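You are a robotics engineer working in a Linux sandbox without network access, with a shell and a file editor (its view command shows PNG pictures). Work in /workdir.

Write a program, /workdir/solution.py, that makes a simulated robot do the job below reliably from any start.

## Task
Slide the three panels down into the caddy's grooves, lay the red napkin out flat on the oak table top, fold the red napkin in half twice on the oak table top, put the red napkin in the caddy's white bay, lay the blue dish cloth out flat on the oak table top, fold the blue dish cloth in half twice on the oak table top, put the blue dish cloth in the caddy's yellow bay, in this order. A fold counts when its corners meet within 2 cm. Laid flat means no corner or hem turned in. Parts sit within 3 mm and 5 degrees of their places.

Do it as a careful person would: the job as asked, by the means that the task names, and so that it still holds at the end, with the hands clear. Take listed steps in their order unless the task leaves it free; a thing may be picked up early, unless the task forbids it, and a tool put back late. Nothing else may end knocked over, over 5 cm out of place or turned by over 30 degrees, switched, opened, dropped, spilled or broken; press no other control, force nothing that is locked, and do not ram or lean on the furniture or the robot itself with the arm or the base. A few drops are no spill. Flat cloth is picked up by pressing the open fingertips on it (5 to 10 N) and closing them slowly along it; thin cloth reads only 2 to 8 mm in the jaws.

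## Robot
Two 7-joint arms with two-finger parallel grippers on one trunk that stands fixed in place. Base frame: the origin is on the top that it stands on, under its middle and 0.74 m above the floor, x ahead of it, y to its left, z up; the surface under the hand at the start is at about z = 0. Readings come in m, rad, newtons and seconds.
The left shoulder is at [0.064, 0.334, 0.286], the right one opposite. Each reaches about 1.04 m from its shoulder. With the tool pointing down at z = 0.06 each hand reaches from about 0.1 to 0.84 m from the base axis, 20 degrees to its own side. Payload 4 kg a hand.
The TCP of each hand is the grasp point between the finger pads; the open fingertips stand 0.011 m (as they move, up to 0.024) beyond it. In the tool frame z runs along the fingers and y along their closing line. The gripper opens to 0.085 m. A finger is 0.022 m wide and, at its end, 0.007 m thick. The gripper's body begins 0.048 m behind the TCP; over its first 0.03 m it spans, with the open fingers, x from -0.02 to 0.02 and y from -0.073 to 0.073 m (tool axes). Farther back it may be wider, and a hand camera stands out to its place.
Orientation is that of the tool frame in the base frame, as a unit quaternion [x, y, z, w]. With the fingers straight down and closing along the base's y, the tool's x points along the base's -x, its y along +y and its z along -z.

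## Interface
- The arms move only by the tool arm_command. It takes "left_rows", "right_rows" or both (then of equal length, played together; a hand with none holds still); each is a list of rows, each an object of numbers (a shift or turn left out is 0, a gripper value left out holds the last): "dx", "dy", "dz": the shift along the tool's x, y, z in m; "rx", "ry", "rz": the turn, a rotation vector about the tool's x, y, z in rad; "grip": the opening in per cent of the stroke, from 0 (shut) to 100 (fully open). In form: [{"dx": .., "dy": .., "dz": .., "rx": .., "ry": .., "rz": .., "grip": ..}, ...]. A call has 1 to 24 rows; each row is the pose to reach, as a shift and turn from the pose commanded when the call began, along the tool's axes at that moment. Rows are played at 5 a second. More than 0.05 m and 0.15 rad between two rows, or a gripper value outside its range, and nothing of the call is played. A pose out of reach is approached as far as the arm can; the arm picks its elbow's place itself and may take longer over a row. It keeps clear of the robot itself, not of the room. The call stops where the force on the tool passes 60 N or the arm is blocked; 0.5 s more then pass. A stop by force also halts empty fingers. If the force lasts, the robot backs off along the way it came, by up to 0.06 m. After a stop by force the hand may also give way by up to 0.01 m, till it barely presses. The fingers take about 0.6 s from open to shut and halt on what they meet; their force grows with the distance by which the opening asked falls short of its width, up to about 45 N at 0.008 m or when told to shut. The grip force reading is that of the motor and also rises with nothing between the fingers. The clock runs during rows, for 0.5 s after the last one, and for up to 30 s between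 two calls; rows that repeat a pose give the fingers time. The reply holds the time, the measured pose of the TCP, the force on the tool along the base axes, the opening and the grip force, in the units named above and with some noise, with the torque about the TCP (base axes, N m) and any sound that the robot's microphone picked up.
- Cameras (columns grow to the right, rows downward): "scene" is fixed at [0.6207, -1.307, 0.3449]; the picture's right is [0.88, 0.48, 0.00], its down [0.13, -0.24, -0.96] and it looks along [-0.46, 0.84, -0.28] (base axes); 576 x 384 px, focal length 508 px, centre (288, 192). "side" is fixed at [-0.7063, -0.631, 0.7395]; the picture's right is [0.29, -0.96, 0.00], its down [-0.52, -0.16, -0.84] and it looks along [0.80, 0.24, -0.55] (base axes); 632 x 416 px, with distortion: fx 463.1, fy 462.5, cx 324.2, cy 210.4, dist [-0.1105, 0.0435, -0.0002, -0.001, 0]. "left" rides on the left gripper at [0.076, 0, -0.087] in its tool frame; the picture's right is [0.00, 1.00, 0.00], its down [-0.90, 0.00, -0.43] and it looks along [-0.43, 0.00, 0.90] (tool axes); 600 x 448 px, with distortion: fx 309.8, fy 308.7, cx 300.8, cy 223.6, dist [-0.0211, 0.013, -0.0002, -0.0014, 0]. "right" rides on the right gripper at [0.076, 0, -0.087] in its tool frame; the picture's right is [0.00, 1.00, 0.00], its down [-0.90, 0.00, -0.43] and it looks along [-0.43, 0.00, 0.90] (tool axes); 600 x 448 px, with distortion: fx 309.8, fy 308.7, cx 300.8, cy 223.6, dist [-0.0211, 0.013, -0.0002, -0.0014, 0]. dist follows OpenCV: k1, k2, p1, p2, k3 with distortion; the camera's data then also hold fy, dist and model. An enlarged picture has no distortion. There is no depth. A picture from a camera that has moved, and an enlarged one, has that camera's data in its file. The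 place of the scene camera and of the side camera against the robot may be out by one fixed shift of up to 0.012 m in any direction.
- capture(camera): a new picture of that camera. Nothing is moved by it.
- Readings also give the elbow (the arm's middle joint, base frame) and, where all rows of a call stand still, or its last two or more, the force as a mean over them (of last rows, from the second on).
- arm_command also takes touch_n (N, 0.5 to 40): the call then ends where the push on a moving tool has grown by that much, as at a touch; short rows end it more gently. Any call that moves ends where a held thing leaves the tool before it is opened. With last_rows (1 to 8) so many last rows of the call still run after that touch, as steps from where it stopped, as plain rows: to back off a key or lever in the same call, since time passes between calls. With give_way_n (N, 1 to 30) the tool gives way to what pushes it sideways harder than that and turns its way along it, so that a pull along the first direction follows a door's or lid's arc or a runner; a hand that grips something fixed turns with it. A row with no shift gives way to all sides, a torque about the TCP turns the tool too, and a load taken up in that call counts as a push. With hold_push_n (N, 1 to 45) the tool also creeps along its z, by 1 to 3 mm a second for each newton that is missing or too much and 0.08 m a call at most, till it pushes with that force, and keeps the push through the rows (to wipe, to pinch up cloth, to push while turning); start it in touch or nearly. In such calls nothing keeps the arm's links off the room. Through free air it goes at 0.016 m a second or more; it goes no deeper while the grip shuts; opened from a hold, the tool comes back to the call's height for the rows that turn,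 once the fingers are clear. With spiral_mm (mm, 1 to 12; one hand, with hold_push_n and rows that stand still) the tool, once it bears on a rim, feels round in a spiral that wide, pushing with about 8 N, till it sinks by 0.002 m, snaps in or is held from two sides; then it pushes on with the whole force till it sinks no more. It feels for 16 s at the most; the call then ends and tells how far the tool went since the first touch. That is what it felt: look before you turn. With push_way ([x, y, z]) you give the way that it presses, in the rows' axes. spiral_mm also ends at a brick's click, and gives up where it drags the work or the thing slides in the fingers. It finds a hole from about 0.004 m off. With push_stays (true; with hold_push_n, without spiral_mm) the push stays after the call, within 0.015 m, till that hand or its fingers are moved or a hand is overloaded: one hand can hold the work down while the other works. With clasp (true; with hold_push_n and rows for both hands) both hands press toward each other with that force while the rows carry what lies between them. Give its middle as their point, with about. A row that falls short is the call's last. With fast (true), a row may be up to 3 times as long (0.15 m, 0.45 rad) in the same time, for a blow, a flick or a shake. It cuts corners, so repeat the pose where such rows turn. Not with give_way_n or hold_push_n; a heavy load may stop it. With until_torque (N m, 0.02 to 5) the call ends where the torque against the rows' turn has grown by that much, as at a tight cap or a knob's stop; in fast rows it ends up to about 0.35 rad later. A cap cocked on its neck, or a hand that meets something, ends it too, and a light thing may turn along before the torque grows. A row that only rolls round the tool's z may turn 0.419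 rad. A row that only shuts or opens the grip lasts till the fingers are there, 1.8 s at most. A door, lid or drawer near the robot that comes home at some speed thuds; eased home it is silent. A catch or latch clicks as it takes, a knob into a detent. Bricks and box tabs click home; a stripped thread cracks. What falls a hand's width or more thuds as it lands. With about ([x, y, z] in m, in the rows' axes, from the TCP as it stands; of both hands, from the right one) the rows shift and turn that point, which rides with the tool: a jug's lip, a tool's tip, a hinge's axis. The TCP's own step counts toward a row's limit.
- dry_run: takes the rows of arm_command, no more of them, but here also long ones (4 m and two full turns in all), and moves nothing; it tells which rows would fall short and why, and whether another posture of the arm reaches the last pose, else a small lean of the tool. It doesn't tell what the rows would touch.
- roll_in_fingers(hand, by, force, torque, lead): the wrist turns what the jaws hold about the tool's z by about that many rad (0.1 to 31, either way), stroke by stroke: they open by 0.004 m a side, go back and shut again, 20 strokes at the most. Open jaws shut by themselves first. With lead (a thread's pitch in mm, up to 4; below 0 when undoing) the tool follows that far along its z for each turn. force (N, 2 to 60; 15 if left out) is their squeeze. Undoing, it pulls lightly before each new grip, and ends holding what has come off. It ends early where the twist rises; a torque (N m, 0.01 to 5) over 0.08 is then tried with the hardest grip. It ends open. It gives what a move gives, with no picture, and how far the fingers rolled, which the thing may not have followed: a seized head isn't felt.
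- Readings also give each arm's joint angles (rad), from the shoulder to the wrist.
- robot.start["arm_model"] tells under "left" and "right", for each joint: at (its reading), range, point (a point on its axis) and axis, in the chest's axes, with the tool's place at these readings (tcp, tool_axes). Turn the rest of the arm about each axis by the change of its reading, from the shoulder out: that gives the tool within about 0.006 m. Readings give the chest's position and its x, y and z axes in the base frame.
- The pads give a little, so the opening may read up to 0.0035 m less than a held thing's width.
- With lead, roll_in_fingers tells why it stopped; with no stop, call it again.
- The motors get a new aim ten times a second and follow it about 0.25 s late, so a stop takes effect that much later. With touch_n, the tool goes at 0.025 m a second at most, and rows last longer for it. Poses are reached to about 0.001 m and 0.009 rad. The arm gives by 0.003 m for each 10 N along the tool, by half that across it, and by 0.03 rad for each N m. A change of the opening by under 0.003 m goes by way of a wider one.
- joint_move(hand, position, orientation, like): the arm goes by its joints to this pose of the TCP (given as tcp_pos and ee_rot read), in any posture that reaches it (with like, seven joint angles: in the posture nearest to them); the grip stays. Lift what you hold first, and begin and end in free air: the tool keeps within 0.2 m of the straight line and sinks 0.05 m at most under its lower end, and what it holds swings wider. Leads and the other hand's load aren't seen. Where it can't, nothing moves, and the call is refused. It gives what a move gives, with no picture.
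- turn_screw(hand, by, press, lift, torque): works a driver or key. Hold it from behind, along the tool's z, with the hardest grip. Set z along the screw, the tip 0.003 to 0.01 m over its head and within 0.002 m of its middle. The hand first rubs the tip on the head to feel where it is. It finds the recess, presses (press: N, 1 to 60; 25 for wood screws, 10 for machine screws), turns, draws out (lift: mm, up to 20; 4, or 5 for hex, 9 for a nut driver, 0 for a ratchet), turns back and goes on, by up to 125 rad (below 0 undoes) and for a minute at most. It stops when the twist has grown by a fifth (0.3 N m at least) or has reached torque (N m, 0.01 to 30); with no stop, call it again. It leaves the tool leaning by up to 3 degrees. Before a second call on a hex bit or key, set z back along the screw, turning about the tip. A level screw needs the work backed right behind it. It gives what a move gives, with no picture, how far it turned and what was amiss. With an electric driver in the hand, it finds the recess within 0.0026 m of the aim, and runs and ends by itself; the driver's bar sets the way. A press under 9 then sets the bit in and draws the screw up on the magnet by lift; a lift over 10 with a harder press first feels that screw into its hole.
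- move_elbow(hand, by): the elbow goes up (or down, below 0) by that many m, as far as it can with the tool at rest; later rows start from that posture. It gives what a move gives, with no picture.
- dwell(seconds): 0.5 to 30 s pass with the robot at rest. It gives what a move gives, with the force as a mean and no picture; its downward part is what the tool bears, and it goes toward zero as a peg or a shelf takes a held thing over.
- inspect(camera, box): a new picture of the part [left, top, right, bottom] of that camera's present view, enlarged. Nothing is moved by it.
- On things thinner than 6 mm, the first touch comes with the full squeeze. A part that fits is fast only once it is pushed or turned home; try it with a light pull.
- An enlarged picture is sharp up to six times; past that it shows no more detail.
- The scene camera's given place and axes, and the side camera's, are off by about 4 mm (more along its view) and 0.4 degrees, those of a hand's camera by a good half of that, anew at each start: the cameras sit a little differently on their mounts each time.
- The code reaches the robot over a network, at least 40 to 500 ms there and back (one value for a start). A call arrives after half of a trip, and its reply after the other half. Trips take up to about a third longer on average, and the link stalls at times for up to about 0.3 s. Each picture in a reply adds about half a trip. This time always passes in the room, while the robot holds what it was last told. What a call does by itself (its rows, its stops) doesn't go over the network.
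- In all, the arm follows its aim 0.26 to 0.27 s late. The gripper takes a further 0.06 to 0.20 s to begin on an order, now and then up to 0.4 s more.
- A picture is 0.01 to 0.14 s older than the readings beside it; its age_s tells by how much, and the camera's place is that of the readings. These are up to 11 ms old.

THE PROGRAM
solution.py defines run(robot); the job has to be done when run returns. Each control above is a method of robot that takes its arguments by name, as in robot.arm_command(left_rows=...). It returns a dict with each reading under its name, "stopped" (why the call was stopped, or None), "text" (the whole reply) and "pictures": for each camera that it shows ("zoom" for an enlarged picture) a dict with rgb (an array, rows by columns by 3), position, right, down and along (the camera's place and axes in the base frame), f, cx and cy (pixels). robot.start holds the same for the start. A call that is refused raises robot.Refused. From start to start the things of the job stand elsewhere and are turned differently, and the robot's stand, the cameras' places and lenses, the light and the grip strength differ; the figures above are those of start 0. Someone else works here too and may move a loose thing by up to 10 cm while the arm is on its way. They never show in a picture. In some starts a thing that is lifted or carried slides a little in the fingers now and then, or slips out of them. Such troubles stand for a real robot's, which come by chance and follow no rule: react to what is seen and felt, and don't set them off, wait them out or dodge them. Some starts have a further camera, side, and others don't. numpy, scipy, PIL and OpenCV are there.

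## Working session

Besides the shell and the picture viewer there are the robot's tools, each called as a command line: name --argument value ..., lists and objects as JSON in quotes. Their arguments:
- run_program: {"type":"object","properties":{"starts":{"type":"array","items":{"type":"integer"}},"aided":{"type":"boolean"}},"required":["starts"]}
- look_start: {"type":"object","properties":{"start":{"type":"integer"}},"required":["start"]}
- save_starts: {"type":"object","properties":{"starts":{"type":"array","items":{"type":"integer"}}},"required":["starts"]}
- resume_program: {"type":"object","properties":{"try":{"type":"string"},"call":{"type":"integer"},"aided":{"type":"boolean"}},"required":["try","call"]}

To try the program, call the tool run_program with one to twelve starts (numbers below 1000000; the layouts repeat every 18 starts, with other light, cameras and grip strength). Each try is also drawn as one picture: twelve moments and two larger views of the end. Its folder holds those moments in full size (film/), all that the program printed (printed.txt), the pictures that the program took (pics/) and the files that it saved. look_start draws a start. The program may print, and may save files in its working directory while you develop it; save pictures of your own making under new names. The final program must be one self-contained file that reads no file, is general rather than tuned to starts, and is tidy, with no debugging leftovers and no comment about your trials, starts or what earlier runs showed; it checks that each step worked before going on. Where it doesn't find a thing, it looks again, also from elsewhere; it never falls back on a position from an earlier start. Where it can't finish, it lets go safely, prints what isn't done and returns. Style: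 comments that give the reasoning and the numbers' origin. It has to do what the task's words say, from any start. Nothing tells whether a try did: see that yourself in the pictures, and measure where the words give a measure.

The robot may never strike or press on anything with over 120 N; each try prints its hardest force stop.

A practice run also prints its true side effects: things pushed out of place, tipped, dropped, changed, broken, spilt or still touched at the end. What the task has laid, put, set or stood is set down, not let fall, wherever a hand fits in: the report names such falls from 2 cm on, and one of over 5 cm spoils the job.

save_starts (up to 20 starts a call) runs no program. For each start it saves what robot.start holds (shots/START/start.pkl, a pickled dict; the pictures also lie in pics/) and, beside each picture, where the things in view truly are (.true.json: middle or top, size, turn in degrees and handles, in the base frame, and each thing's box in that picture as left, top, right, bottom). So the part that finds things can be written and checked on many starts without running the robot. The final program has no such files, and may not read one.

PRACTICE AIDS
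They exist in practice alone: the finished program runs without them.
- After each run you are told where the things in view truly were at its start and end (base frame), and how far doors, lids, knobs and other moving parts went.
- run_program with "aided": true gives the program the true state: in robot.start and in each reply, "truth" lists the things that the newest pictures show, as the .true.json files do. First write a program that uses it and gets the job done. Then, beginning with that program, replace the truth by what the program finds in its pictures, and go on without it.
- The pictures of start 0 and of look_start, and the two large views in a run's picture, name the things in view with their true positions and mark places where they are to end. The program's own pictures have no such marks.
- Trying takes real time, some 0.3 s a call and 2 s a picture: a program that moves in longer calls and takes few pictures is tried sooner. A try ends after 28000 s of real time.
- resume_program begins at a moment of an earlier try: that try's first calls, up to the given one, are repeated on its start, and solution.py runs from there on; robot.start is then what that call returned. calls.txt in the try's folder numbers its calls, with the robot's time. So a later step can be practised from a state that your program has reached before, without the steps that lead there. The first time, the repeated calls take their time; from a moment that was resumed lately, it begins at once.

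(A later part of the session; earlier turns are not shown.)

```bash
cd /workdir; cat src/b_see.py; echo -----; cat dev/t34.py; echo -----; cat dev/hooks.py; echo ----; cat dev/build.py; echo ----; cat dev/exp18.py; echo ----; cat dev/exp19.py
```

```text
# ---------------------------------------------------------------------------------------------
# Pictures
# ---------------------------------------------------------------------------------------------

def project(picture, points):
    """Base-frame points to pixels, with (0, 0) at the middle of the first pixel."""
    rays = np.asarray(points, float) - picture['position']
    depth = np.maximum(rays @ picture['along'], 1e-3)
    x, y = rays @ picture['right'] / depth, rays @ picture['down'] / depth
    if picture.get('dist') is not None:
        k1, k2, p1, p2, k3 = picture['dist']
        r2 = np.minimum(x * x + y * y, 3.0)
        gain = 1 + r2 * (k1 + r2 * (k2 + r2 * k3))
        x, y = x * gain + 2 * p1 * x * y + p2 * (r2 + 2 * x * x), y * gain + p1 * (r2 + 2 * y * y) + 2 * p2 * x * y
    return np.stack([picture['cx'] + picture['f'] * x, picture['cy'] + picture.get('fy', picture['f']) * y], -1) - 0.5


def disc(radius):
    return cv2.getStructuringElement(cv2.MORPH_ELLIPSE, (2 * radius + 1, 2 * radius + 1))


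def opened(mask, radius):
    return cv2.morphologyEx(mask.astype(np.uint8), cv2.MORPH_OPEN, disc(radius))


class TopView:
    """A picture redrawn as a true-to-scale map of a level plane: up is +x, left is +y."""

    def __init__(self, picture, centre, half, z=0.002, scale=0.001):
        self.centre, self.scale, self.size = np.array(centre[:2], float), scale, int(2 * half / scale)
        rows, columns = np.mgrid[:self.size, :self.size]
        xy = self.place(np.stack([columns, rows], -1))
        uv = project(picture, np.dstack([xy, np.full(rows.shape, z)])).astype(np.float32)
        height, width = picture['rgb'].shape[:2]
        self.seen = (uv[..., 0] > 1) & (uv[..., 0] < width - 2) & (uv[..., 1] > 1) & (uv[..., 1] < height - 2)
        self.uv, self.rgb = uv, cv2.remap(picture['rgb'], uv, None, cv2.INTER_LINEAR)

    def redrawn(self, mask):
        return cv2.remap(mask.astype(np.uint8), self.uv, None, cv2.INTER_NEAREST)

    def place(self, pixel):
        return self.centre - (np.asarray(pixel, float)[..., ::-1] - (self.size - 1) / 2) * self.scale

    def pixel(self, place):
        return ((self.centre - np.asarray(place)[..., :2]) / self.scale + (self.size - 1) / 2)[..., ::-1]

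    def sample(self, image, place):
        uv = np.clip(np.round(self.pixel(place)).astype(int), 0, self.size - 1)
        return image[uv[..., 1], uv[..., 0]]


def tints(rgb, oak=(0, 0, 1)):
    """log(R/G), log(G/B) and brightness. Taken against the oak's, they are free of light and colour cast."""
    smooth = cv2.GaussianBlur(rgb.astype(np.float32), (0, 0), 0.8) + 4
    return (np.log(smooth[..., 0] / smooth[..., 1]) - oak[0], np.log(smooth[..., 1] / smooth[..., 2]) - oak[1],
            smooth.mean(2) / oak[2])


def oak_tints(rgb, seen=True):
    rg, gb, light = tints(rgb)
    oak = seen & (gb > 0.36) & (gb < 1.0) & (rg > 0.12) & (rg < 0.75)
    return [np.median(v[oak]) for v in (rg, gb, light)] if oak.sum() > 200 else [0.43, 0.6, 110]


def dye_mask(rgb, oak, colour):
    rg, gb, _ = tints(rgb, oak)
    return ((rg - gb > 0.45) & (rg > 0.15)) if colour == 'red' else ((gb < -0.65) & (rg < -0.4))


class Tip:
    """A point of a cloth's outline. Quality, 0 to 1, tells how much it looks like a true corner."""

    def __init__(self, p, inward, quality):
        self.p, self.inward, self.quality = p, inward, quality


class Quad:
    """Four straight lines fitted to an outline, and how the outline departs from them."""

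    def __init__(self, outline):
        box = cv2.boxPoints(cv2.minAreaRect((outline * 1000).astype(np.float32))).astype(float) / 1000
        box = box[np.argsort([heading(p - box.mean(0)) for p in box])]
        normals, offsets, self.bulge = [], [], 0.0
        for a, b in zip(box, np.roll(box, -1, 0)):
            u, length = unit(b - a), norm(b - a)
            along, depth = (outline - a) @ u, (outline - a) @ perp(u)
            side = (np.abs(along / length - 0.5) < 0.35) & (depth < 0.4 * min(norm(box[1] - box[0]), norm(box[2] - box[1])))
            if side.sum() < 10:
                raise ValueError('not four-sided')
            along, depth = along[side], depth[side]
            weight = np.ones(len(along))
            for _ in range(8):      # reweighting lets a turned-in corner drop out of the fit
                slope, level = np.polyfit(along, depth, 1, w=weight)
                error = depth - level - slope * along
                weight = 1 / (1 + (error / 0.003) ** 2)
            self.bulge = max(self.bulge, np.abs(error[np.abs(along / length - 0.5) < 0.22]).max(initial=0))
            normals.append(perp(unit(u + slope * perp(u))))
            offsets.append(normals[-1] @ (a + level * perp(u)))
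        self.corners = np.array([np.linalg.solve([normals[i - 1], normals[i]], [offsets[i - 1], offsets[i]]) for i in range(4)])
        self.inward = np.array([unit(normals[i - 1] + normals[i]) for i in range(4)])
        self.skew = max(abs(normals[i - 1] @ normals[i]) for i in range(4))
        # How far the cloth stops short of each corner, measured along the diagonal.
        depths = [(outline - c) @ d for c, d in zip(self.corners, self.inward)]
        self.missing = np.array([depth.min() for depth in depths])
        # The width of each corner's last 3 mm: 6 mm and some blur for a right angle, far more for a turned-in one.
        self.blunt = np.array([np.ptp(outline[depth < depth.min() + 0.003] @ perp(d)) for depth, d in zip(depths, self.inward)])
        self.edges = np.roll(self.corners, -1, 0) - self.corners
        self.sides = np.linalg.norm(self.edges, axis=1)
        self.centre = self.corners.mean(0)

    def axis(self, way):
        """The quad's axis nearest to `way`, with its extent along and across that axis."""
        axes = [(self.edges[i] - self.edges[i + 2]) / 2 for i in range(2)]
        along, across = sorted(axes, key=lambda a: -abs(unit(a) @ way))
        return unit(along) * np.sign(along @ way), norm(along), norm(across)


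class Cloth:
    """The red or the blue cloth, with its white stripes, as it lies in a top view. Area 0: not seen."""

    def __init__(self, view, colour):
        self.view, self.area = view, 0.0
        oak = oak_tints(view.rgb, view.seen)
        _, gb, light = tints(view.rgb, oak)
        dyed = opened(dye_mask(view.rgb, oak, colour) & view.seen, 1)
        # White counts only within a stripe's width (18 mm) of the dye.
        near = cv2.dilate(opened(dyed, 2), disc(round(0.018 / view.scale))) > 0
        white = near & view.seen & (gb < -0.22) & (light > 0.45)
        both = cv2.morphologyEx((dyed | white).astype(np.uint8), cv2.MORPH_CLOSE, disc(1))
        both = cv2.morphologyEx(both, cv2.MORPH_OPEN, np.ones((2, 2), np.uint8), anchor=(0, 0)) | dyed
        contours = cv2.findContours(both, cv2.RETR_EXTERNAL, cv2.CHAIN_APPROX_NONE)[0]
        contour = max(contours, key=cv2.contourArea, default=None)
        if contour is None or cv2.contourArea(contour) * view.scale ** 2 < 0.002:
            return
        self.mask = cv2.drawContours(np.zeros_like(both), [contour], -1, 1, -1)
        self.white = white & (dyed == 0) & (self.mask > 0)
        self.area = self.mask.sum() * view.scale ** 2
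        self.depth = cv2.distanceTransform(self.mask, cv2.DIST_L2, 5) * view.scale
        self.cut_off = bool((np.pad(cv2.dilate(self.mask, disc(2)), 1, 'edge') > 0)[~np.pad(view.seen, 1)].any())
        self.points = view.place(np.argwhere(self.mask[::4, ::4])[:, ::-1] * 4)
        self.centre = self.points.mean(0)
        ring = view.place(np.vstack([contour[:, 0], contour[:1, 0]]))
        run = np.r_[0, np.cumsum(np.linalg.norm(np.diff(ring, axis=0), axis=1))]
        self.outline = np.stack([np.interp(np.arange(0, run[-1], 0.001), run, ring[:, k]) for k in range(2)], 1)
        if self.bends(8).sum() < 0:
            self.outline = self.outline[::-1]      # counter-clockwise, a point each millimetre

    def bends(self, reach):
        """The outline's turning angle at each point, between chords of `reach` millimetres."""
        a, b = self.outline - np.roll(self.outline, reach, 0), np.roll(self.outline, -reach, 0) - self.outline
        return np.arctan2(a[:, 0] * b[:, 1] - a[:, 1] * b[:, 0], (a * b).sum(1))

    def creases(self):
        """0 to 1 for each pixel: the shading that a flap's edge, a pleat or a bunch leaves on the dye."""
        shade = np.log(cv2.GaussianBlur(self.view.rgb.max(2).astype(np.float32), (0, 0), 1.5) + 8)
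        slope = np.hypot(cv2.Sobel(shade, cv2.CV_32F, 1, 0), cv2.Sobel(shade, cv2.CV_32F, 0, 1)) / 8
        plain = (self.depth > 0.005) & (cv2.dilate(self.white.astype(np.uint8), disc(5)) == 0)
        return np.clip((slope - 0.006) / 0.01, 0, 1) * plain

    def stripe_normals(self):
        """For each of the points a complex number that lies across the stripe there, and is 0 away from stripes."""
        stripes = cv2.GaussianBlur(self.white.astype(np.float32), (0, 0), 3)
        slope = cv2.Sobel(stripes, cv2.CV_32F, 0, 1) + 1j * cv2.Sobel(stripes, cv2.CV_32F, 1, 0)
        return self.view.sample(slope * (self.depth > 0.008), self.points)

    def tips(self):
        """The outline's points. A true corner is a smooth right angle with the stripes along one side."""
        middle, wide = self.bends(22), self.bends(45)
        creases = self.view.sample(self.creases(), self.points)
        slope = self.stripe_normals()
        count, taken, tips = len(wide), [], []
        for i in np.argsort(-(middle + wide)):
            if middle[i] + wide[i] < 1.2 or any(abs(wrap(i - j, count)) < 45 for j in taken):
                continue
            p = self.outline[i]
            inward = unit(unit(self.outline[(i + 40) % count] - p) + unit(self.outline[i - 40] - p))
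            distance = np.linalg.norm(self.points - p, axis=1)
            close = slope[distance < 0.11]
            # Fourth powers make both sides of a right angle alike: 1 if the stripes run along one of them.
            aligned = -np.real((close ** 4).sum() * np.exp(-4j * heading(inward))) / ((np.abs(close) ** 4).sum() + 1e-6)
            quality = np.exp(-((wide[i] - 1.5) / 0.6) ** 2 - creases[distance < 0.07].mean() / 0.15)
            taken.append(i)
            tips.append(Tip(p, inward, quality * (0.7 + 0.3 * aligned)))
        return tips

    def quad(self):
        """The fitted quad, or None if the cloth is nothing like a rectangle."""
        try:
            quad = Quad(self.outline)
        except (ValueError, np.linalg.LinAlgError):
            return None
        return quad if quad.skew < 0.35 and quad.bulge < 0.03 else None
-----
exec(open('/workdir/dev/lib.py').read())
ims=[]; seen=set()
fs=sorted(glob.glob('/workdir/runs/02[34]_start*/p*bay.pkl'))
if len(sys.argv)>1: fs=sorted(glob.glob('/workdir/runs/%s_start*/p*bay.pkl'%sys.argv[1]))
for f in fs:
    p=load(f); col='red' if 'red' in os.path.basename(f) else 'blue'
    c=(p['position']-p['along']*(p['position'][2]-0.013)/p['along'][2])[:2]
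    view=TopView(p,p['position'][:2],0.16,FLOOR+0.005)
    dye=opened(view.redrawn(dye_mask(p['rgb'],p['oak'],col)),2)
    pts=view.place(np.argwhere(dye)[:,::-1])
    key=(f[:30],col,tuple(np.round(pts.mean(0)*300)))
    if key in seen: continue
    seen.add(key)
    hull=cv2.fillConvexPoly(np.zeros_like(dye),cv2.convexHull(np.argwhere(dye)[:,::-1].astype(np.int32)),1)
    depth=cv2.distanceTransform(hull,cv2.DIST_L2,5); inner=cv2.distanceTransform(dye,cv2.DIST_L2,5)
    shade=np.log(cv2.GaussianBlur(view.rgb.max(2).astype(np.float32),(0,0),1.0)+8)
    slope=np.hypot(cv2.Sobel(shade,cv2.CV_32F,1,0),cv2.Sobel(shade,cv2.CV_32F,0,1))/8
    d=np.array([1,1]) if '023_' in f else np.array([-1,1])
    box=cv2.boxPoints(cv2.minAreaRect((pts*1000).astype(np.float32)))/1000; corner=box[np.argmax(box@d)]
    rows,cols=np.mgrid[:view.size,:view.size]; near=np.linalg.norm(view.place(np.stack([cols,rows],-1))-corner,axis=2)<0.055
    m=near&(depth>9)&(inner>4)
    v=np.sort(slope[m])[::-1]; score=v[min(25,len(v)-1)] if len(v) else 0
    miss=np.linalg.norm(pts-corner,axis=1).min()
    im=np.clip(view.rgb*1.5,0,255).astype(np.uint8)[:,:,::-1].copy(); im[m&(slope>0.02)]=(0,255,0)
    u=view.pixel(pts.mean(0)).astype(int); im=np.pad(im,((100,100),(100,100),(0,0)))[u[1]:u[1]+200,u[0]:u[0]+200]; im=cv2.resize(im,(330,330))
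    cv2.putText(im,'%s:%s %.0f m%.0f'%(f[23:26].strip('/'),os.path.basename(f)[1:4],score*1e3,miss*1e3),(3,20),0,0.7,(0,255,255),2); ims.append(im)
tile(ims,6)
-----

import time, pickle, traceback
LOG = open('log.txt', 'w'); DEV = dict(rng=np.random.default_rng(), n=0, k=0, t0=time.time(), truth=None, clock=0)
def f3(v): return np.round(np.asarray(v, float), 3).tolist()
def say(*a): print('#%d t=%.0f' % (DEV['n'], DEV['clock']), *a, file=LOG, flush=True)
def dev_call(arms, control, r):
    DEV['n'] += 1; DEV['clock'] = arms.reading['clock']
    if r.get('truth'): DEV['truth'] = r['truth']
    extra = [l for l in r['text'].splitlines() if not l.startswith(('clock', 'left_', 'right_', 'chest', 'left joints', 'right joints', 'taken', 'truth')) and 'as much as was asked' not in l and 'of its own' not in l and 'stops so far' not in l]
    if extra: say([e[:200] for e in extra])
def state(arms, txt=''):
    say(txt, 'real=%.0f' % (time.time() - DEV['t0']), ' | '.join('%s %s w%.4f F%s j%.1f' % (h[0], f3(arms.pose(h).p), arms.width(h), np.round(arms.force(h), 1).tolist(), arms.reading[h + '_joint angles'][2]) for h in HANDS))
def keep(pic, name, raw=True):
    DEV['k'] += 1
    if raw:
        q = dict(pic); q['rgb'] = cv2.imencode('.png', pic['rgb'])[1]; q['truth'] = DEV['truth']
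        pickle.dump(q, open('p%03d_%s.pkl' % (DEV['k'], name), 'wb'))
    return 'x%03d_%s.jpg' % (DEV['k'], name)
def show(pic, name, raw=False):
    cv2.imwrite(keep(pic, name, raw), pic['rgb'][:, :, ::-1])
def draw(cl, marks=(), txt=''):
    im = cl.view.rgb.copy(); px = lambda p: tuple(np.round(cl.view.pixel(p)).astype(int).tolist())
    if cl.area:
        for t in cl.tips(): cv2.putText(im, '%.1f' % t.quality, px(t.p - 0.012 * t.inward), 0, 0.4, (0, 255, 0), 1)
        q = cl.quad()
        if q is not None:
            for c, m in zip(q.corners, q.missing):
                cv2.circle(im, px(c), 2, (255, 255, 0), -1); cv2.putText(im, '%.0f' % (1000 * m), px(c + 0.03 * unit(cl.centre - c)), 0, 0.5, (255, 255, 0), 1)
            txt = ' '.join('%.0f' % (1000 * s) for s in q.sides) + ' b%.0f ' % (1000 * q.bulge) + txt
        for p, d, w in marks:
            for sgn in (1, -1):
                f = p + sgn * d * w / 2
                cv2.line(im, px(f - 0.011 * perp(d)), px(f + 0.011 * perp(d)), (0, 255, 255), 2)
    cv2.putText(im, 'A%.0f %s' % (cl.area * 1e4, txt), (5, im.shape[0] - 10), 0, 0.7, (255, 255, 255), 2)
    cv2.imwrite(cl.name, im[:, :, ::-1])
def start_id(robot):
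    T = [(0.3864, -0.5839), (0.3881, -0.4924), (0.4156, -0.6272), (0.4261, -0.46), (0.4894, -0.5042), (0.4327, -0.4873), (0.4948, -0.5669), (0.4672, -0.5176), (0.4114, -0.6301), (0.4568, -0.5859), (0.4342, -0.589), (0.4111, -0.4734), (0.4644, -0.5921), (0.4607, -0.6277), (0.4963, -0.5318), (0.4828, -0.577), (0.3738, -0.4907), (0.4478, -0.5532)]
    return int(np.argmin(np.linalg.norm(np.array(T) - robot.start['right_tcp_pos'][:2], axis=1)))
def peek(arms, P3, half, name, cam='scene'):
    pic = arms.robot.start['pictures'].get(cam)
    if cam in HANDS:
        p, R = arms.frame(cam)
        pic = dict(position=p + R @ CAMERA, right=R @ [0, 1, 0], down=R @ [-0.903, 0, -0.43], along=R @ [-0.43, 0, 0.903], f=309.8, cx=300.8, cy=223.6, rgb=np.zeros((448, 600)))
    u, v = project(pic, P3); r = pic['f'] * half / norm(np.asarray(P3) - pic['position']); H, Wd = pic['rgb'].shape[:2]
    box = [np.clip(u - r, 0, Wd - 20), np.clip(v - 0.75 * r, 0, H - 20), np.clip(u + r, 20, Wd), np.clip(v + 0.75 * r, 20, H)]
    z = arms.picture(cam, box)
    if cam in HANDS: z = dict(rgb=z['rgb'][::-1, ::-1])
    show(z, name)
def true_panel(arms, tag, xy=None):
    arms.call('capture', camera='scene'); p, R = arms.frame('right'); p = p if xy is None else at(xy, 0.04)
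    T = [t for t in DEV['truth'] or [] if t['name'] == 'caddy panel']; C = [t for t in DEV['truth'] or [] if t['name'] == 'linen caddy']
    if not T: return say(tag, 'no truth')
    t = min(T, key=lambda t: norm(np.array(t['centre']) - p)); u = direction(arms.pose('right').yaw); d = np.array(t['centre']) - p
    say('TRUE', tag, 'along %.1f across %.1f dz %.1f' % (1e3 * d[:2] @ u, 1e3 * d[:2] @ perp(u), 1e3 * d[2]), t['yaw'], t['tilt'], t['foot_top_z'], C and (C[0]['centre'][:2], C[0]['yaw']))
def dev_carry(job): pass
def dev_fallen(job, pictures, middle, axes, share, grips):
    ims = []; g = min(grips, key=lambda g: g[0]) if grips else None
    for pic in pictures:
        im = pic['rgb'].copy(); C = project(pic, middle + PANEL_CORNERS @ axes.T)
        cv2.polylines(im, [cv2.convexHull(C.astype(np.int32))], True, (255, 0, 255), 1)
        if g is not None:
            for u in project(pic, g[2].p + gripper_points(g[2].gap)[:40] @ g[2].R.T): cv2.circle(im, tuple(u.astype(int).tolist()), 1, (0, 255, 255), -1)
        ims.append(im)
    show(dict(rgb=np.hstack(ims)), 'fallen')
    T = [t for t in DEV['truth'] or [] if t['name'] == 'caddy panel']; t = min(T, key=lambda t: norm(t['centre'] - middle), default=None)
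    say('FALLEN', f3(middle), 'normal', np.round(axes[:, 1], 2), 'up', np.round(axes[:, 2], 2), 'share %.2f' % share, 'cost', g and (round(g[0], 2), round(g[1], 4), g[3], g[4]), 'true', t and (t['centre'], t['tilt']))
def report(cl, job):
    q = cl.quad(); mm = lambda v: ' '.join('%.0f' % (1000 * g) for g in v)
    say('RESULT', cl.name[1:-4], 'folds', job.folds, 'A%.0f' % (cl.area * 1e4), '' if q is None else 's %s m %s b %s g%.0f' % (mm(q.sides), mm(q.missing), mm(q.blunt), 1e3 * q.bulge))

def dev_guard(trouble=None):
    if trouble is not None:
        DEV.setdefault('troubles', []).append(str(trouble)[:25]); T = DEV['troubles']
        if len(T) >= 4 and len(set(T[-4:])) == 1 and 'missed' not in T[-1] and 'slipped' not in T[-1]: raise GiveUp('same trouble')
    if time.time() - DEV['t0'] > DEV.get('limit', 1e9): raise GiveUp('time')
----
"""build.py [exp.py | final | dev] : writes solution.py"""
import sys, glob, re
mode = sys.argv[1] if len(sys.argv) > 1 else 'dev'
src = '\n\n'.join(open(f).read().rstrip('\n') + '\n' for f in sorted(glob.glob('/workdir/src/*.py')))
if mode == 'final':
    src = ''.join(l for l in src.splitlines(True) if '#DEV' not in l)
else:
    src += open('/workdir/dev/hooks.py').read()
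    if mode != 'dev': src += open(mode).read()
    src += '''
_run = run
def run(robot):
    try: _run(robot)
    except Exception: say(traceback.format_exc()); print('EXC', traceback.format_exc().splitlines()[-1])
    say('END real=%.0f' % (time.time() - DEV['t0']))
'''
out = sys.argv[2] if len(sys.argv) > 2 else '/workdir/solution.py'
open(out, 'w').write(src); compile(src, 'solution', 'exec')
print(len(src.splitlines()), 'lines')
----
_main = run
def run(robot):
    DEV['limit'] = 4000; jobs = []
    init = ClothJob.__init__
    def keep_job(self, *a): init(self, *a); jobs.append(self)
    ClothJob.__init__ = keep_job
    _main(robot)
    if time.time() - DEV['t0'] < 2800 and jobs[1].place is not WORK:
        job = jobs[start_id(robot) % 2]; say('FORCED REDO', job.colour)
        try:
            job.folds = -1; job.flatten(job.look()); job.run(); say('REDO DONE')
        except (GiveUp, Trouble) as e: say('REDO', repr(e))
        job.arms.park()
----
def look_low(arms, P, angles, theta, d, name):
    for a in angles:
        u = direction(a); C = np.asarray(P) + d * at(np.sin(theta) * u, np.cos(theta))
        for k in (-1, 0, 1):
            pose = Pose(C, heading(-u) + 2 * np.pi * k, (theta - 0.155) * u, STROKE); pose = pose.but(p=pose.p - pose.R @ CAMERA)
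            if reachable('right', pose):
                arms.travel({'right': pose}); arms.move({'right': pose})
                return show(dict(rgb=arms.picture('right', [170, 30, 430, 225])['rgb'][::-1, ::-1]), name)
    say('no low view')
_is_put_away = ClothJob.is_put_away
def is_put_away(self):
    ok = _is_put_away(self)
    if self.colour == 'red':
        look_low(self.arms, at(self.panels.caddy.bay('red') + [-0.045, 0.02], FLOOR), (3.45, 3.6, 3.75, 3.9), 1.0, 0.24, 'zlowbay')
    return True
ClothJob.is_put_away = is_put_away
Caddy.bay = lambda self, colour: self.groove((0.5 if colour == 'red' else -0.5) * np.sign(self.along[0]))
def run(robot):
    global TAUT, CORNER_PINCH, INSET
    DEV['limit'] = 2500
    arms = Arms(robot); panels = PanelJob(arms)
    if DEV.get('mock'): panels.run()
    else: panels.find_caddy(); panels.survey([np.array(xy) for xy in OVERVIEWS[1:]])
    say('PANELS DONE')
    job = ClothJob(arms, panels, 'red'); upset = False; n = 0
    CORNER_PINCH, INSET = 0.05, 0.021
    try:
        while time.time() - DEV['t0'] < 850 and n < DEV.get('mock', 99):
            try:
                n += 1
                if upset: job.free_hands()
                upset = False
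                cloth = job.look(); report(cloth, job)
                if norm(cloth.centre - WORK) > 0.2: job.drag_out(cloth)
                else:
                    TAUT = int(DEV['rng'].choice([4, 8, 14])); DEV['tag'] = 'flip%d' % TAUT
                    job.spread(cloth, True)
                    if DEV.get('mock'): job.unhook('left'); arms.park(); job.unhook('right')
            except Trouble as trouble:
                say('TROUBLE', trouble); state(arms); dev_guard(trouble); upset = True
        TAUT, CORNER_PINCH, INSET = 2, 0.04, 0.017; job.lifts = 0
        say('NORMAL')
        if upset: job.free_hands()
        job.run(); say('RED DONE')
        if time.time() - DEV['t0'] < 1750:
            job = ClothJob(arms, panels, 'blue'); job.run(); say('BLUE DONE')
    except GiveUp as e: say('GIVEUP', e)
    arms.park()
```

```bash
cd /workdir; cat dev/cl.sh; for s in 84 85 86 87 88 89 90 91 92 93 94 95; do echo == $s; grep -B7 -A3 'in bay' runs/024_start$s/log.txt | cut -c1-200; done | head -150
```

```text
#!/bin/bash
# cl.sh run start [lines]: compact cloth log
sed -n '/PANELS DONE/,$p' runs/$1_start$2/log.txt | grep -v '  real=\|lifted\|PANELS' | sed 's/^#[0-9]* t=//; s/RESULT //; s/; the commanded pose.*//; s/pinched real=[0-9]* l .*\] w\(0.0[0-9]*\) F.*| r .*\] w\(0.0[0-9]*\) F.*/P(\1,\2)/; s/P(0.08[0-9]*,/P(/; s/,0.08[0-9]*)/)/; s/folds /f/' | awk '/ P\(/{p=p" "$2; next}{print $0 p; p=""}' | sed 's/P(0.0/(./g; s/,0.0/,./g' | cut -c1-170 | head -${3:-40}
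== 84
#227 t=736 pinched real=1677 l [0.412, 0.043, 0.027] w0.0025 F[0.1, 1.4, 8.8] j-0.4 | r [0.407, -0.048, 0.031] w0.0607 F[-0.2, -0.6, -0.1] j-0.4
#230 t=753 pinched real=1771 l [0.409, 0.025, 0.069] w0.0025 F[-0.2, -1.3, -0.6] j-0.4 | r [0.408, -0.051, 0.03] w0.0024 F[0.0, 0.2, 1.6] j-0.4
#231 t=756 lifted real=1799 l [0.281, 0.057, 0.19] w0.0025 F[-0.5, -3.7, 1.5] j-0.5 | r [0.279, -0.03, 0.187] w0.0024 F[0.8, 2.9, -0.4] j0.3
#240 t=779 RESULT 027_redfold2 folds 2 A188 s 153 135 134 129 m 5 9 4 1 b 7 8 8 9 g3
#245 t=796 pinched real=1960 l [0.456, 0.052, 0.028] w0.0060 F[1.2, 0.1, 7.8] j-0.4 | r [0.481, -0.012, 0.066] w0.0605 F[-0.8, 0.1, 0.1] j0.2
#248 t=818 pinched real=2173 l [0.461, 0.054, 0.063] w0.0024 F[-0.3, 0.1, 0.1] j-0.4 | r [0.482, -0.014, 0.033] w0.0064 F[0.3, 0.4, 2.2] j0.2
#255 t=833 hover 0.7788461538461539
#256 t=838 in bay real=2281 l [0.401, 0.239, 0.3] w0.0848 F[0.9, -0.1, 0.1] j-0.7 | r [0.278, -0.618, 0.046] w0.0027 F[-0.3, 1.5, 5.0] j0.8
#261 t=847 BAY extent 82 sides 135 148 middle [-0.006, -0.008]
#264 t=855 RED DONE
#265 t=861 END real=2311
== 85
== 86
== 87
#228 t=683 pinched real=1646 l [0.41, 0.043, 0.027] w0.0029 F[-0.2, -1.1, 5.3] j-0.4 | r [0.407, -0.049, 0.031] w0.0604 F[0.1, 0.6, 0.6] j-0.4
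#231 t=698 pinched real=1743 l [0.408, 0.025, 0.071] w0.0029 F[0.9, 0.2, 0.6] j-0.4 | r [0.407, -0.052, 0.029] w0.0031 F[-0.5, 1.3, -0.5] j-0.4
#232 t=701 lifted real=1769 l [0.28, 0.056, 0.187] w0.0029 F[0.3, 0.5, 0.1] j-0.7 | r [0.281, -0.032, 0.186] w0.0031 F[0.0, -0.1, 1.0] j0.2
#241 t=721 RESULT 028_redfold2 folds 2 A185 s 138 132 129 140 m 7 1 0 1 b 17 10 9 10 g2
#246 t=731 pinched real=1881 l [0.451, 0.054, 0.028] w0.0024 F[1.9, 0.8, 8.2] j-0.4 | r [0.479, -0.008, 0.068] w0.0600 F[0.1, 0.1, 0.5] j0.0
#249 t=737 pinched real=1925 l [0.455, 0.055, 0.064] w0.0024 F[0.0, -0.2, -1.1] j-0.4 | r [0.478, -0.009, 0.032] w0.0035 F[-0.2, -0.5, 1.7] j0.0
#256 t=749 hover 0.6989247311827957
#257 t=753 in bay real=2043 l [0.4, 0.24, 0.3] w0.0853 F[0.2, 0.1, 0.4] j-0.9 | r [0.248, -0.62, 0.044] w0.0031 F[0.0, -0.7, -0.7] j0.7
#262 t=761 BAY extent 72 sides 136 138 middle [-0.005, -0.007]
#265 t=767 RED DONE
#266 t=772 END real=2083
== 88
#245 t=706 pinched real=1609 l [0.41, 0.042, 0.028] w0.0030 F[-1.1, 0.0, 7.0] j-0.4 | r [0.409, -0.05, 0.031] w0.0607 F[0.1, 0.3, 1.1] j-0.6
#248 t=722 pinched real=1707 l [0.408, 0.024, 0.07] w0.0022 F[0.0, 0.5, -1.6] j-0.5 | r [0.409, -0.052, 0.029] w0.0027 F[0.4, 0.1, 0.2] j-0.6
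#249 t=725 lifted real=1735 l [0.282, 0.054, 0.188] w0.0028 F[0.4, -4.5, 2.4] j-0.7 | r [0.28, -0.031, 0.187] w0.0027 F[0.1, 3.1, -1.4] j-0.1
#258 t=746 RESULT 030_redfold2 folds 2 A188 s 140 134 133 137 m 4 3 0 0 b 10 9 9 10 g3
#263 t=760 pinched real=1882 l [0.454, 0.053, 0.028] w0.0061 F[0.3, -0.5, 7.1] j-0.4 | r [0.48, -0.012, 0.068] w0.0607 F[-0.4, -0.6, -0.4] j-0.2
#266 t=767 pinched real=1957 l [0.458, 0.055, 0.064] w0.0023 F[0.7, -0.2, 0.5] j-0.5 | r [0.48, -0.011, 0.033] w0.0036 F[-0.8, 0.4, 3.3] j-0.2
#273 t=780 hover 0.6989247311827957
#274 t=785 in bay real=2094 l [0.4, 0.24, 0.301] w0.0852 F[0.3, 0.5, 0.4] j-1.0 | r [0.326, -0.574, 0.043] w0.0030 F[0.2, -0.1, 1.3] j0.5
#279 t=793 BAY extent 85 sides 138 140 middle [0.001, -0.01]
#282 t=798 RED DONE
#283 t=804 END real=2135
== 89
== 90
#190 t=610 pinched real=1322 l [0.41, 0.044, 0.027] w0.0042 F[0.8, -0.3, 7.5] j-0.4 | r [0.411, -0.047, 0.03] w0.0601 F[1.2, 0.2, -0.1] j-0.4
#193 t=623 pinched real=1388 l [0.409, 0.026, 0.069] w0.0029 F[0.0, -0.4, 0.3] j-0.5 | r [0.41, -0.05, 0.029] w0.0027 F[-0.1, -0.7, 0.3] j-0.4
#194 t=626 lifted real=1417 l [0.281, 0.055, 0.187] w0.0029 F[0.0, -2.8, 0.9] j-0.6 | r [0.279, -0.032, 0.186] w0.0027 F[0.2, 1.8, -1.3] j0.1
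#203 t=650 RESULT 029_redfold2 folds 2 A188 s 139 131 136 136 m 4 -0 0 1 b 10 10 7 10 g2
#208 t=667 pinched real=1586 l [0.45, 0.052, 0.027] w0.0056 F[-0.1, -0.5, 7.0] j-0.4 | r [0.475, -0.012, 0.069] w0.0602 F[0.4, -0.3, -0.1] j0.0
#211 t=680 pinched real=1672 l [0.455, 0.054, 0.063] w0.0035 F[1.9, -0.1, 0.1] j-0.4 | r [0.476, -0.01, 0.032] w0.0031 F[-1.8, 0.3, 1.2] j-0.0
#218 t=695 hover 0.8152173913043478
#219 t=700 in bay real=1832 l [0.399, 0.24, 0.298] w0.0852 F[0.7, 0.5, -0.4] j-0.9 | r [0.269, -0.587, 0.045] w0.0029 F[0.5, -0.1, 0.3] j0.6
#224 t=709 BAY extent 82 sides 136 129 middle [-0.004, -0.019]
#227 t=716 RED DONE
#228 t=722 END real=1881
== 91
#206 t=656 pinched real=1412 l [0.414, 0.047, 0.028] w0.0040 F[0.1, -1.2, 6.0] j-0.4 | r [0.411, -0.046, 0.03] w0.0601 F[0.1, 0.0, 0.5] j-0.6
#209 t=672 pinched real=1503 l [0.41, 0.029, 0.07] w0.0028 F[0.5, -0.3, 0.1] j-0.4 | r [0.411, -0.05, 0.029] w0.0065 F[0.1, 0.1, 2.9] j-0.6
#210 t=675 lifted real=1533 l [0.279, 0.055, 0.186] w0.0028 F[0.1, -1.2, 0.1] j-0.5 | r [0.279, -0.033, 0.186] w0.0030 F[-0.1, 0.8, -0.9] j-0.3
#219 t=697 RESULT 026_redfold2 folds 2 A190 s 137 135 138 137 m 3 3 1 3 b 14 10 9 8 g1
#224 t=714 pinched real=1687 l [0.451, 0.054, 0.028] w0.0058 F[-1.1, -0.2, 7.4] j-0.4 | r [0.479, -0.013, 0.066] w0.0602 F[0.8, 0.9, 0.1] j-0.3
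#227 t=726 pinched real=1754 l [0.457, 0.054, 0.064] w0.0026 F[0.5, 0.3, -0.5] j-0.4 | r [0.479, -0.011, 0.032] w0.0112 F[-0.3, 0.3, 0.8] j-0.3
#234 t=739 hover 0.7456140350877193
#235 t=744 in bay real=1867 l [0.4, 0.242, 0.301] w0.0853 F[-0.8, 0.0, 0.2] j-0.7 | r [0.272, -0.588, 0.043] w0.0105 F[0.0, -0.7, 0.0] j0.3
#240 t=753 BAY extent 119 sides 123 184 middle [-0.01, 0.02]
#243 t=760 RED DONE
#244 t=766 END real=1910
== 92
== 93
#331 t=876 lifted real=2253 l [0.282, 0.054, 0.188] w0.0047 F[-0.6, -2.4, 1.1] j-0.4 | r [0.279, -0.031, 0.186] w0.0027 F[0.4, 3.8, -2.2] j0.7
#335 t=888 UNTWIST right [0.173, -0.496, 0.539, 1.869, 0.435, 1.627, -1.208]
#336 t=892 UNTWISTED [-0.925, -0.342, 0.0, 1.847, 0.122, 1.471, -0.648]
#341 t=899 RESULT 047_redfold2 folds 2 A190 s 135 136 139 139 m 6 3 1 2 b 9 15 9 8 g2
#346 t=913 pinched real=2338 l [0.449, 0.059, 0.027] w0.0056 F[-1.6, 0.9, 8.3] j-0.3 | r [0.477, -0.003, 0.069] w0.0605 F[0.2, -0.3, 0.6] j-0.5
#349 t=920 pinched real=2362 l [0.454, 0.061, 0.064] w0.0021 F[0.0, 0.1, 0.5] j-0.3 | r [0.477, -0.006, 0.033] w0.0098 F[0.1, 0.6, -0.5] j-0.4
#356 t=934 hover 0.6868686868686869
#357 t=938 in bay real=2421 l [0.4, 0.24, 0.3] w0.0846 F[0.7, 0.7, 0.2] j-0.5 | r [0.244, -0.598, 0.043] w0.0019 F[0.0, 0.6, 0.2] j0.2
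#362 t=946 BAY extent 127 sides 156 203 middle [-0.006, 0.035]
#365 t=952 RED DONE
#366 t=957 END real=2446
== 94
#260 t=756 pinched real=1727 l [0.413, 0.043, 0.027] w0.0025 F[-0.3, -0.5, 6.8] j-0.4 | r [0.412, -0.048, 0.03] w0.0599 F[0.1, -0.5, -0.2] j-0.6
#263 t=772 pinched real=1808 l [0.411, 0.024, 0.069] w0.0025 F[-0.4, 0.3, -1.2] j-0.5 | r [0.412, -0.05, 0.029] w0.0029 F[-0.2, 0.4, 0.4] j-0.6
#264 t=776 lifted real=1836 l [0.28, 0.055, 0.188] w0.0025 F[-0.7, -2.1, 0.8] j-0.7 | r [0.28, -0.032, 0.186] w0.0029 F[-0.2, 2.0, 0.5] j-0.2
#273 t=797 RESULT 031_redfold2 folds 2 A176 s 134 134 142 123 m 4 4 3 5 b 16 8 7 7 g6
#278 t=808 pinched real=1955 l [0.448, 0.064, 0.027] w0.0020 F[-0.9, -0.2, 6.9] j-0.4 | r [0.477, -0.003, 0.064] w0.0599 F[-0.7, -0.6, -0.5] j-0.3
#281 t=824 pinched real=2068 l [0.453, 0.066, 0.064] w0.0020 F[0.8, 0.0, 0.1] j-0.5 | r [0.478, -0.004, 0.032] w0.0030 F[0.9, 0.3, 0.0] j-0.3
#288 t=837 hover 0.82
#289 t=842 in bay real=2191 l [0.401, 0.239, 0.297] w0.0850 F[0.2, -1.4, 0.2] j-1.0 | r [0.26, -0.574, 0.044] w0.0030 F[-0.2, 0.7, -0.5] j0.4
#294 t=850 BAY extent 71 sides 130 141 middle [-0.001, -0.001]
#297 t=856 RED DONE
#298 t=862 END real=2225
== 95
```

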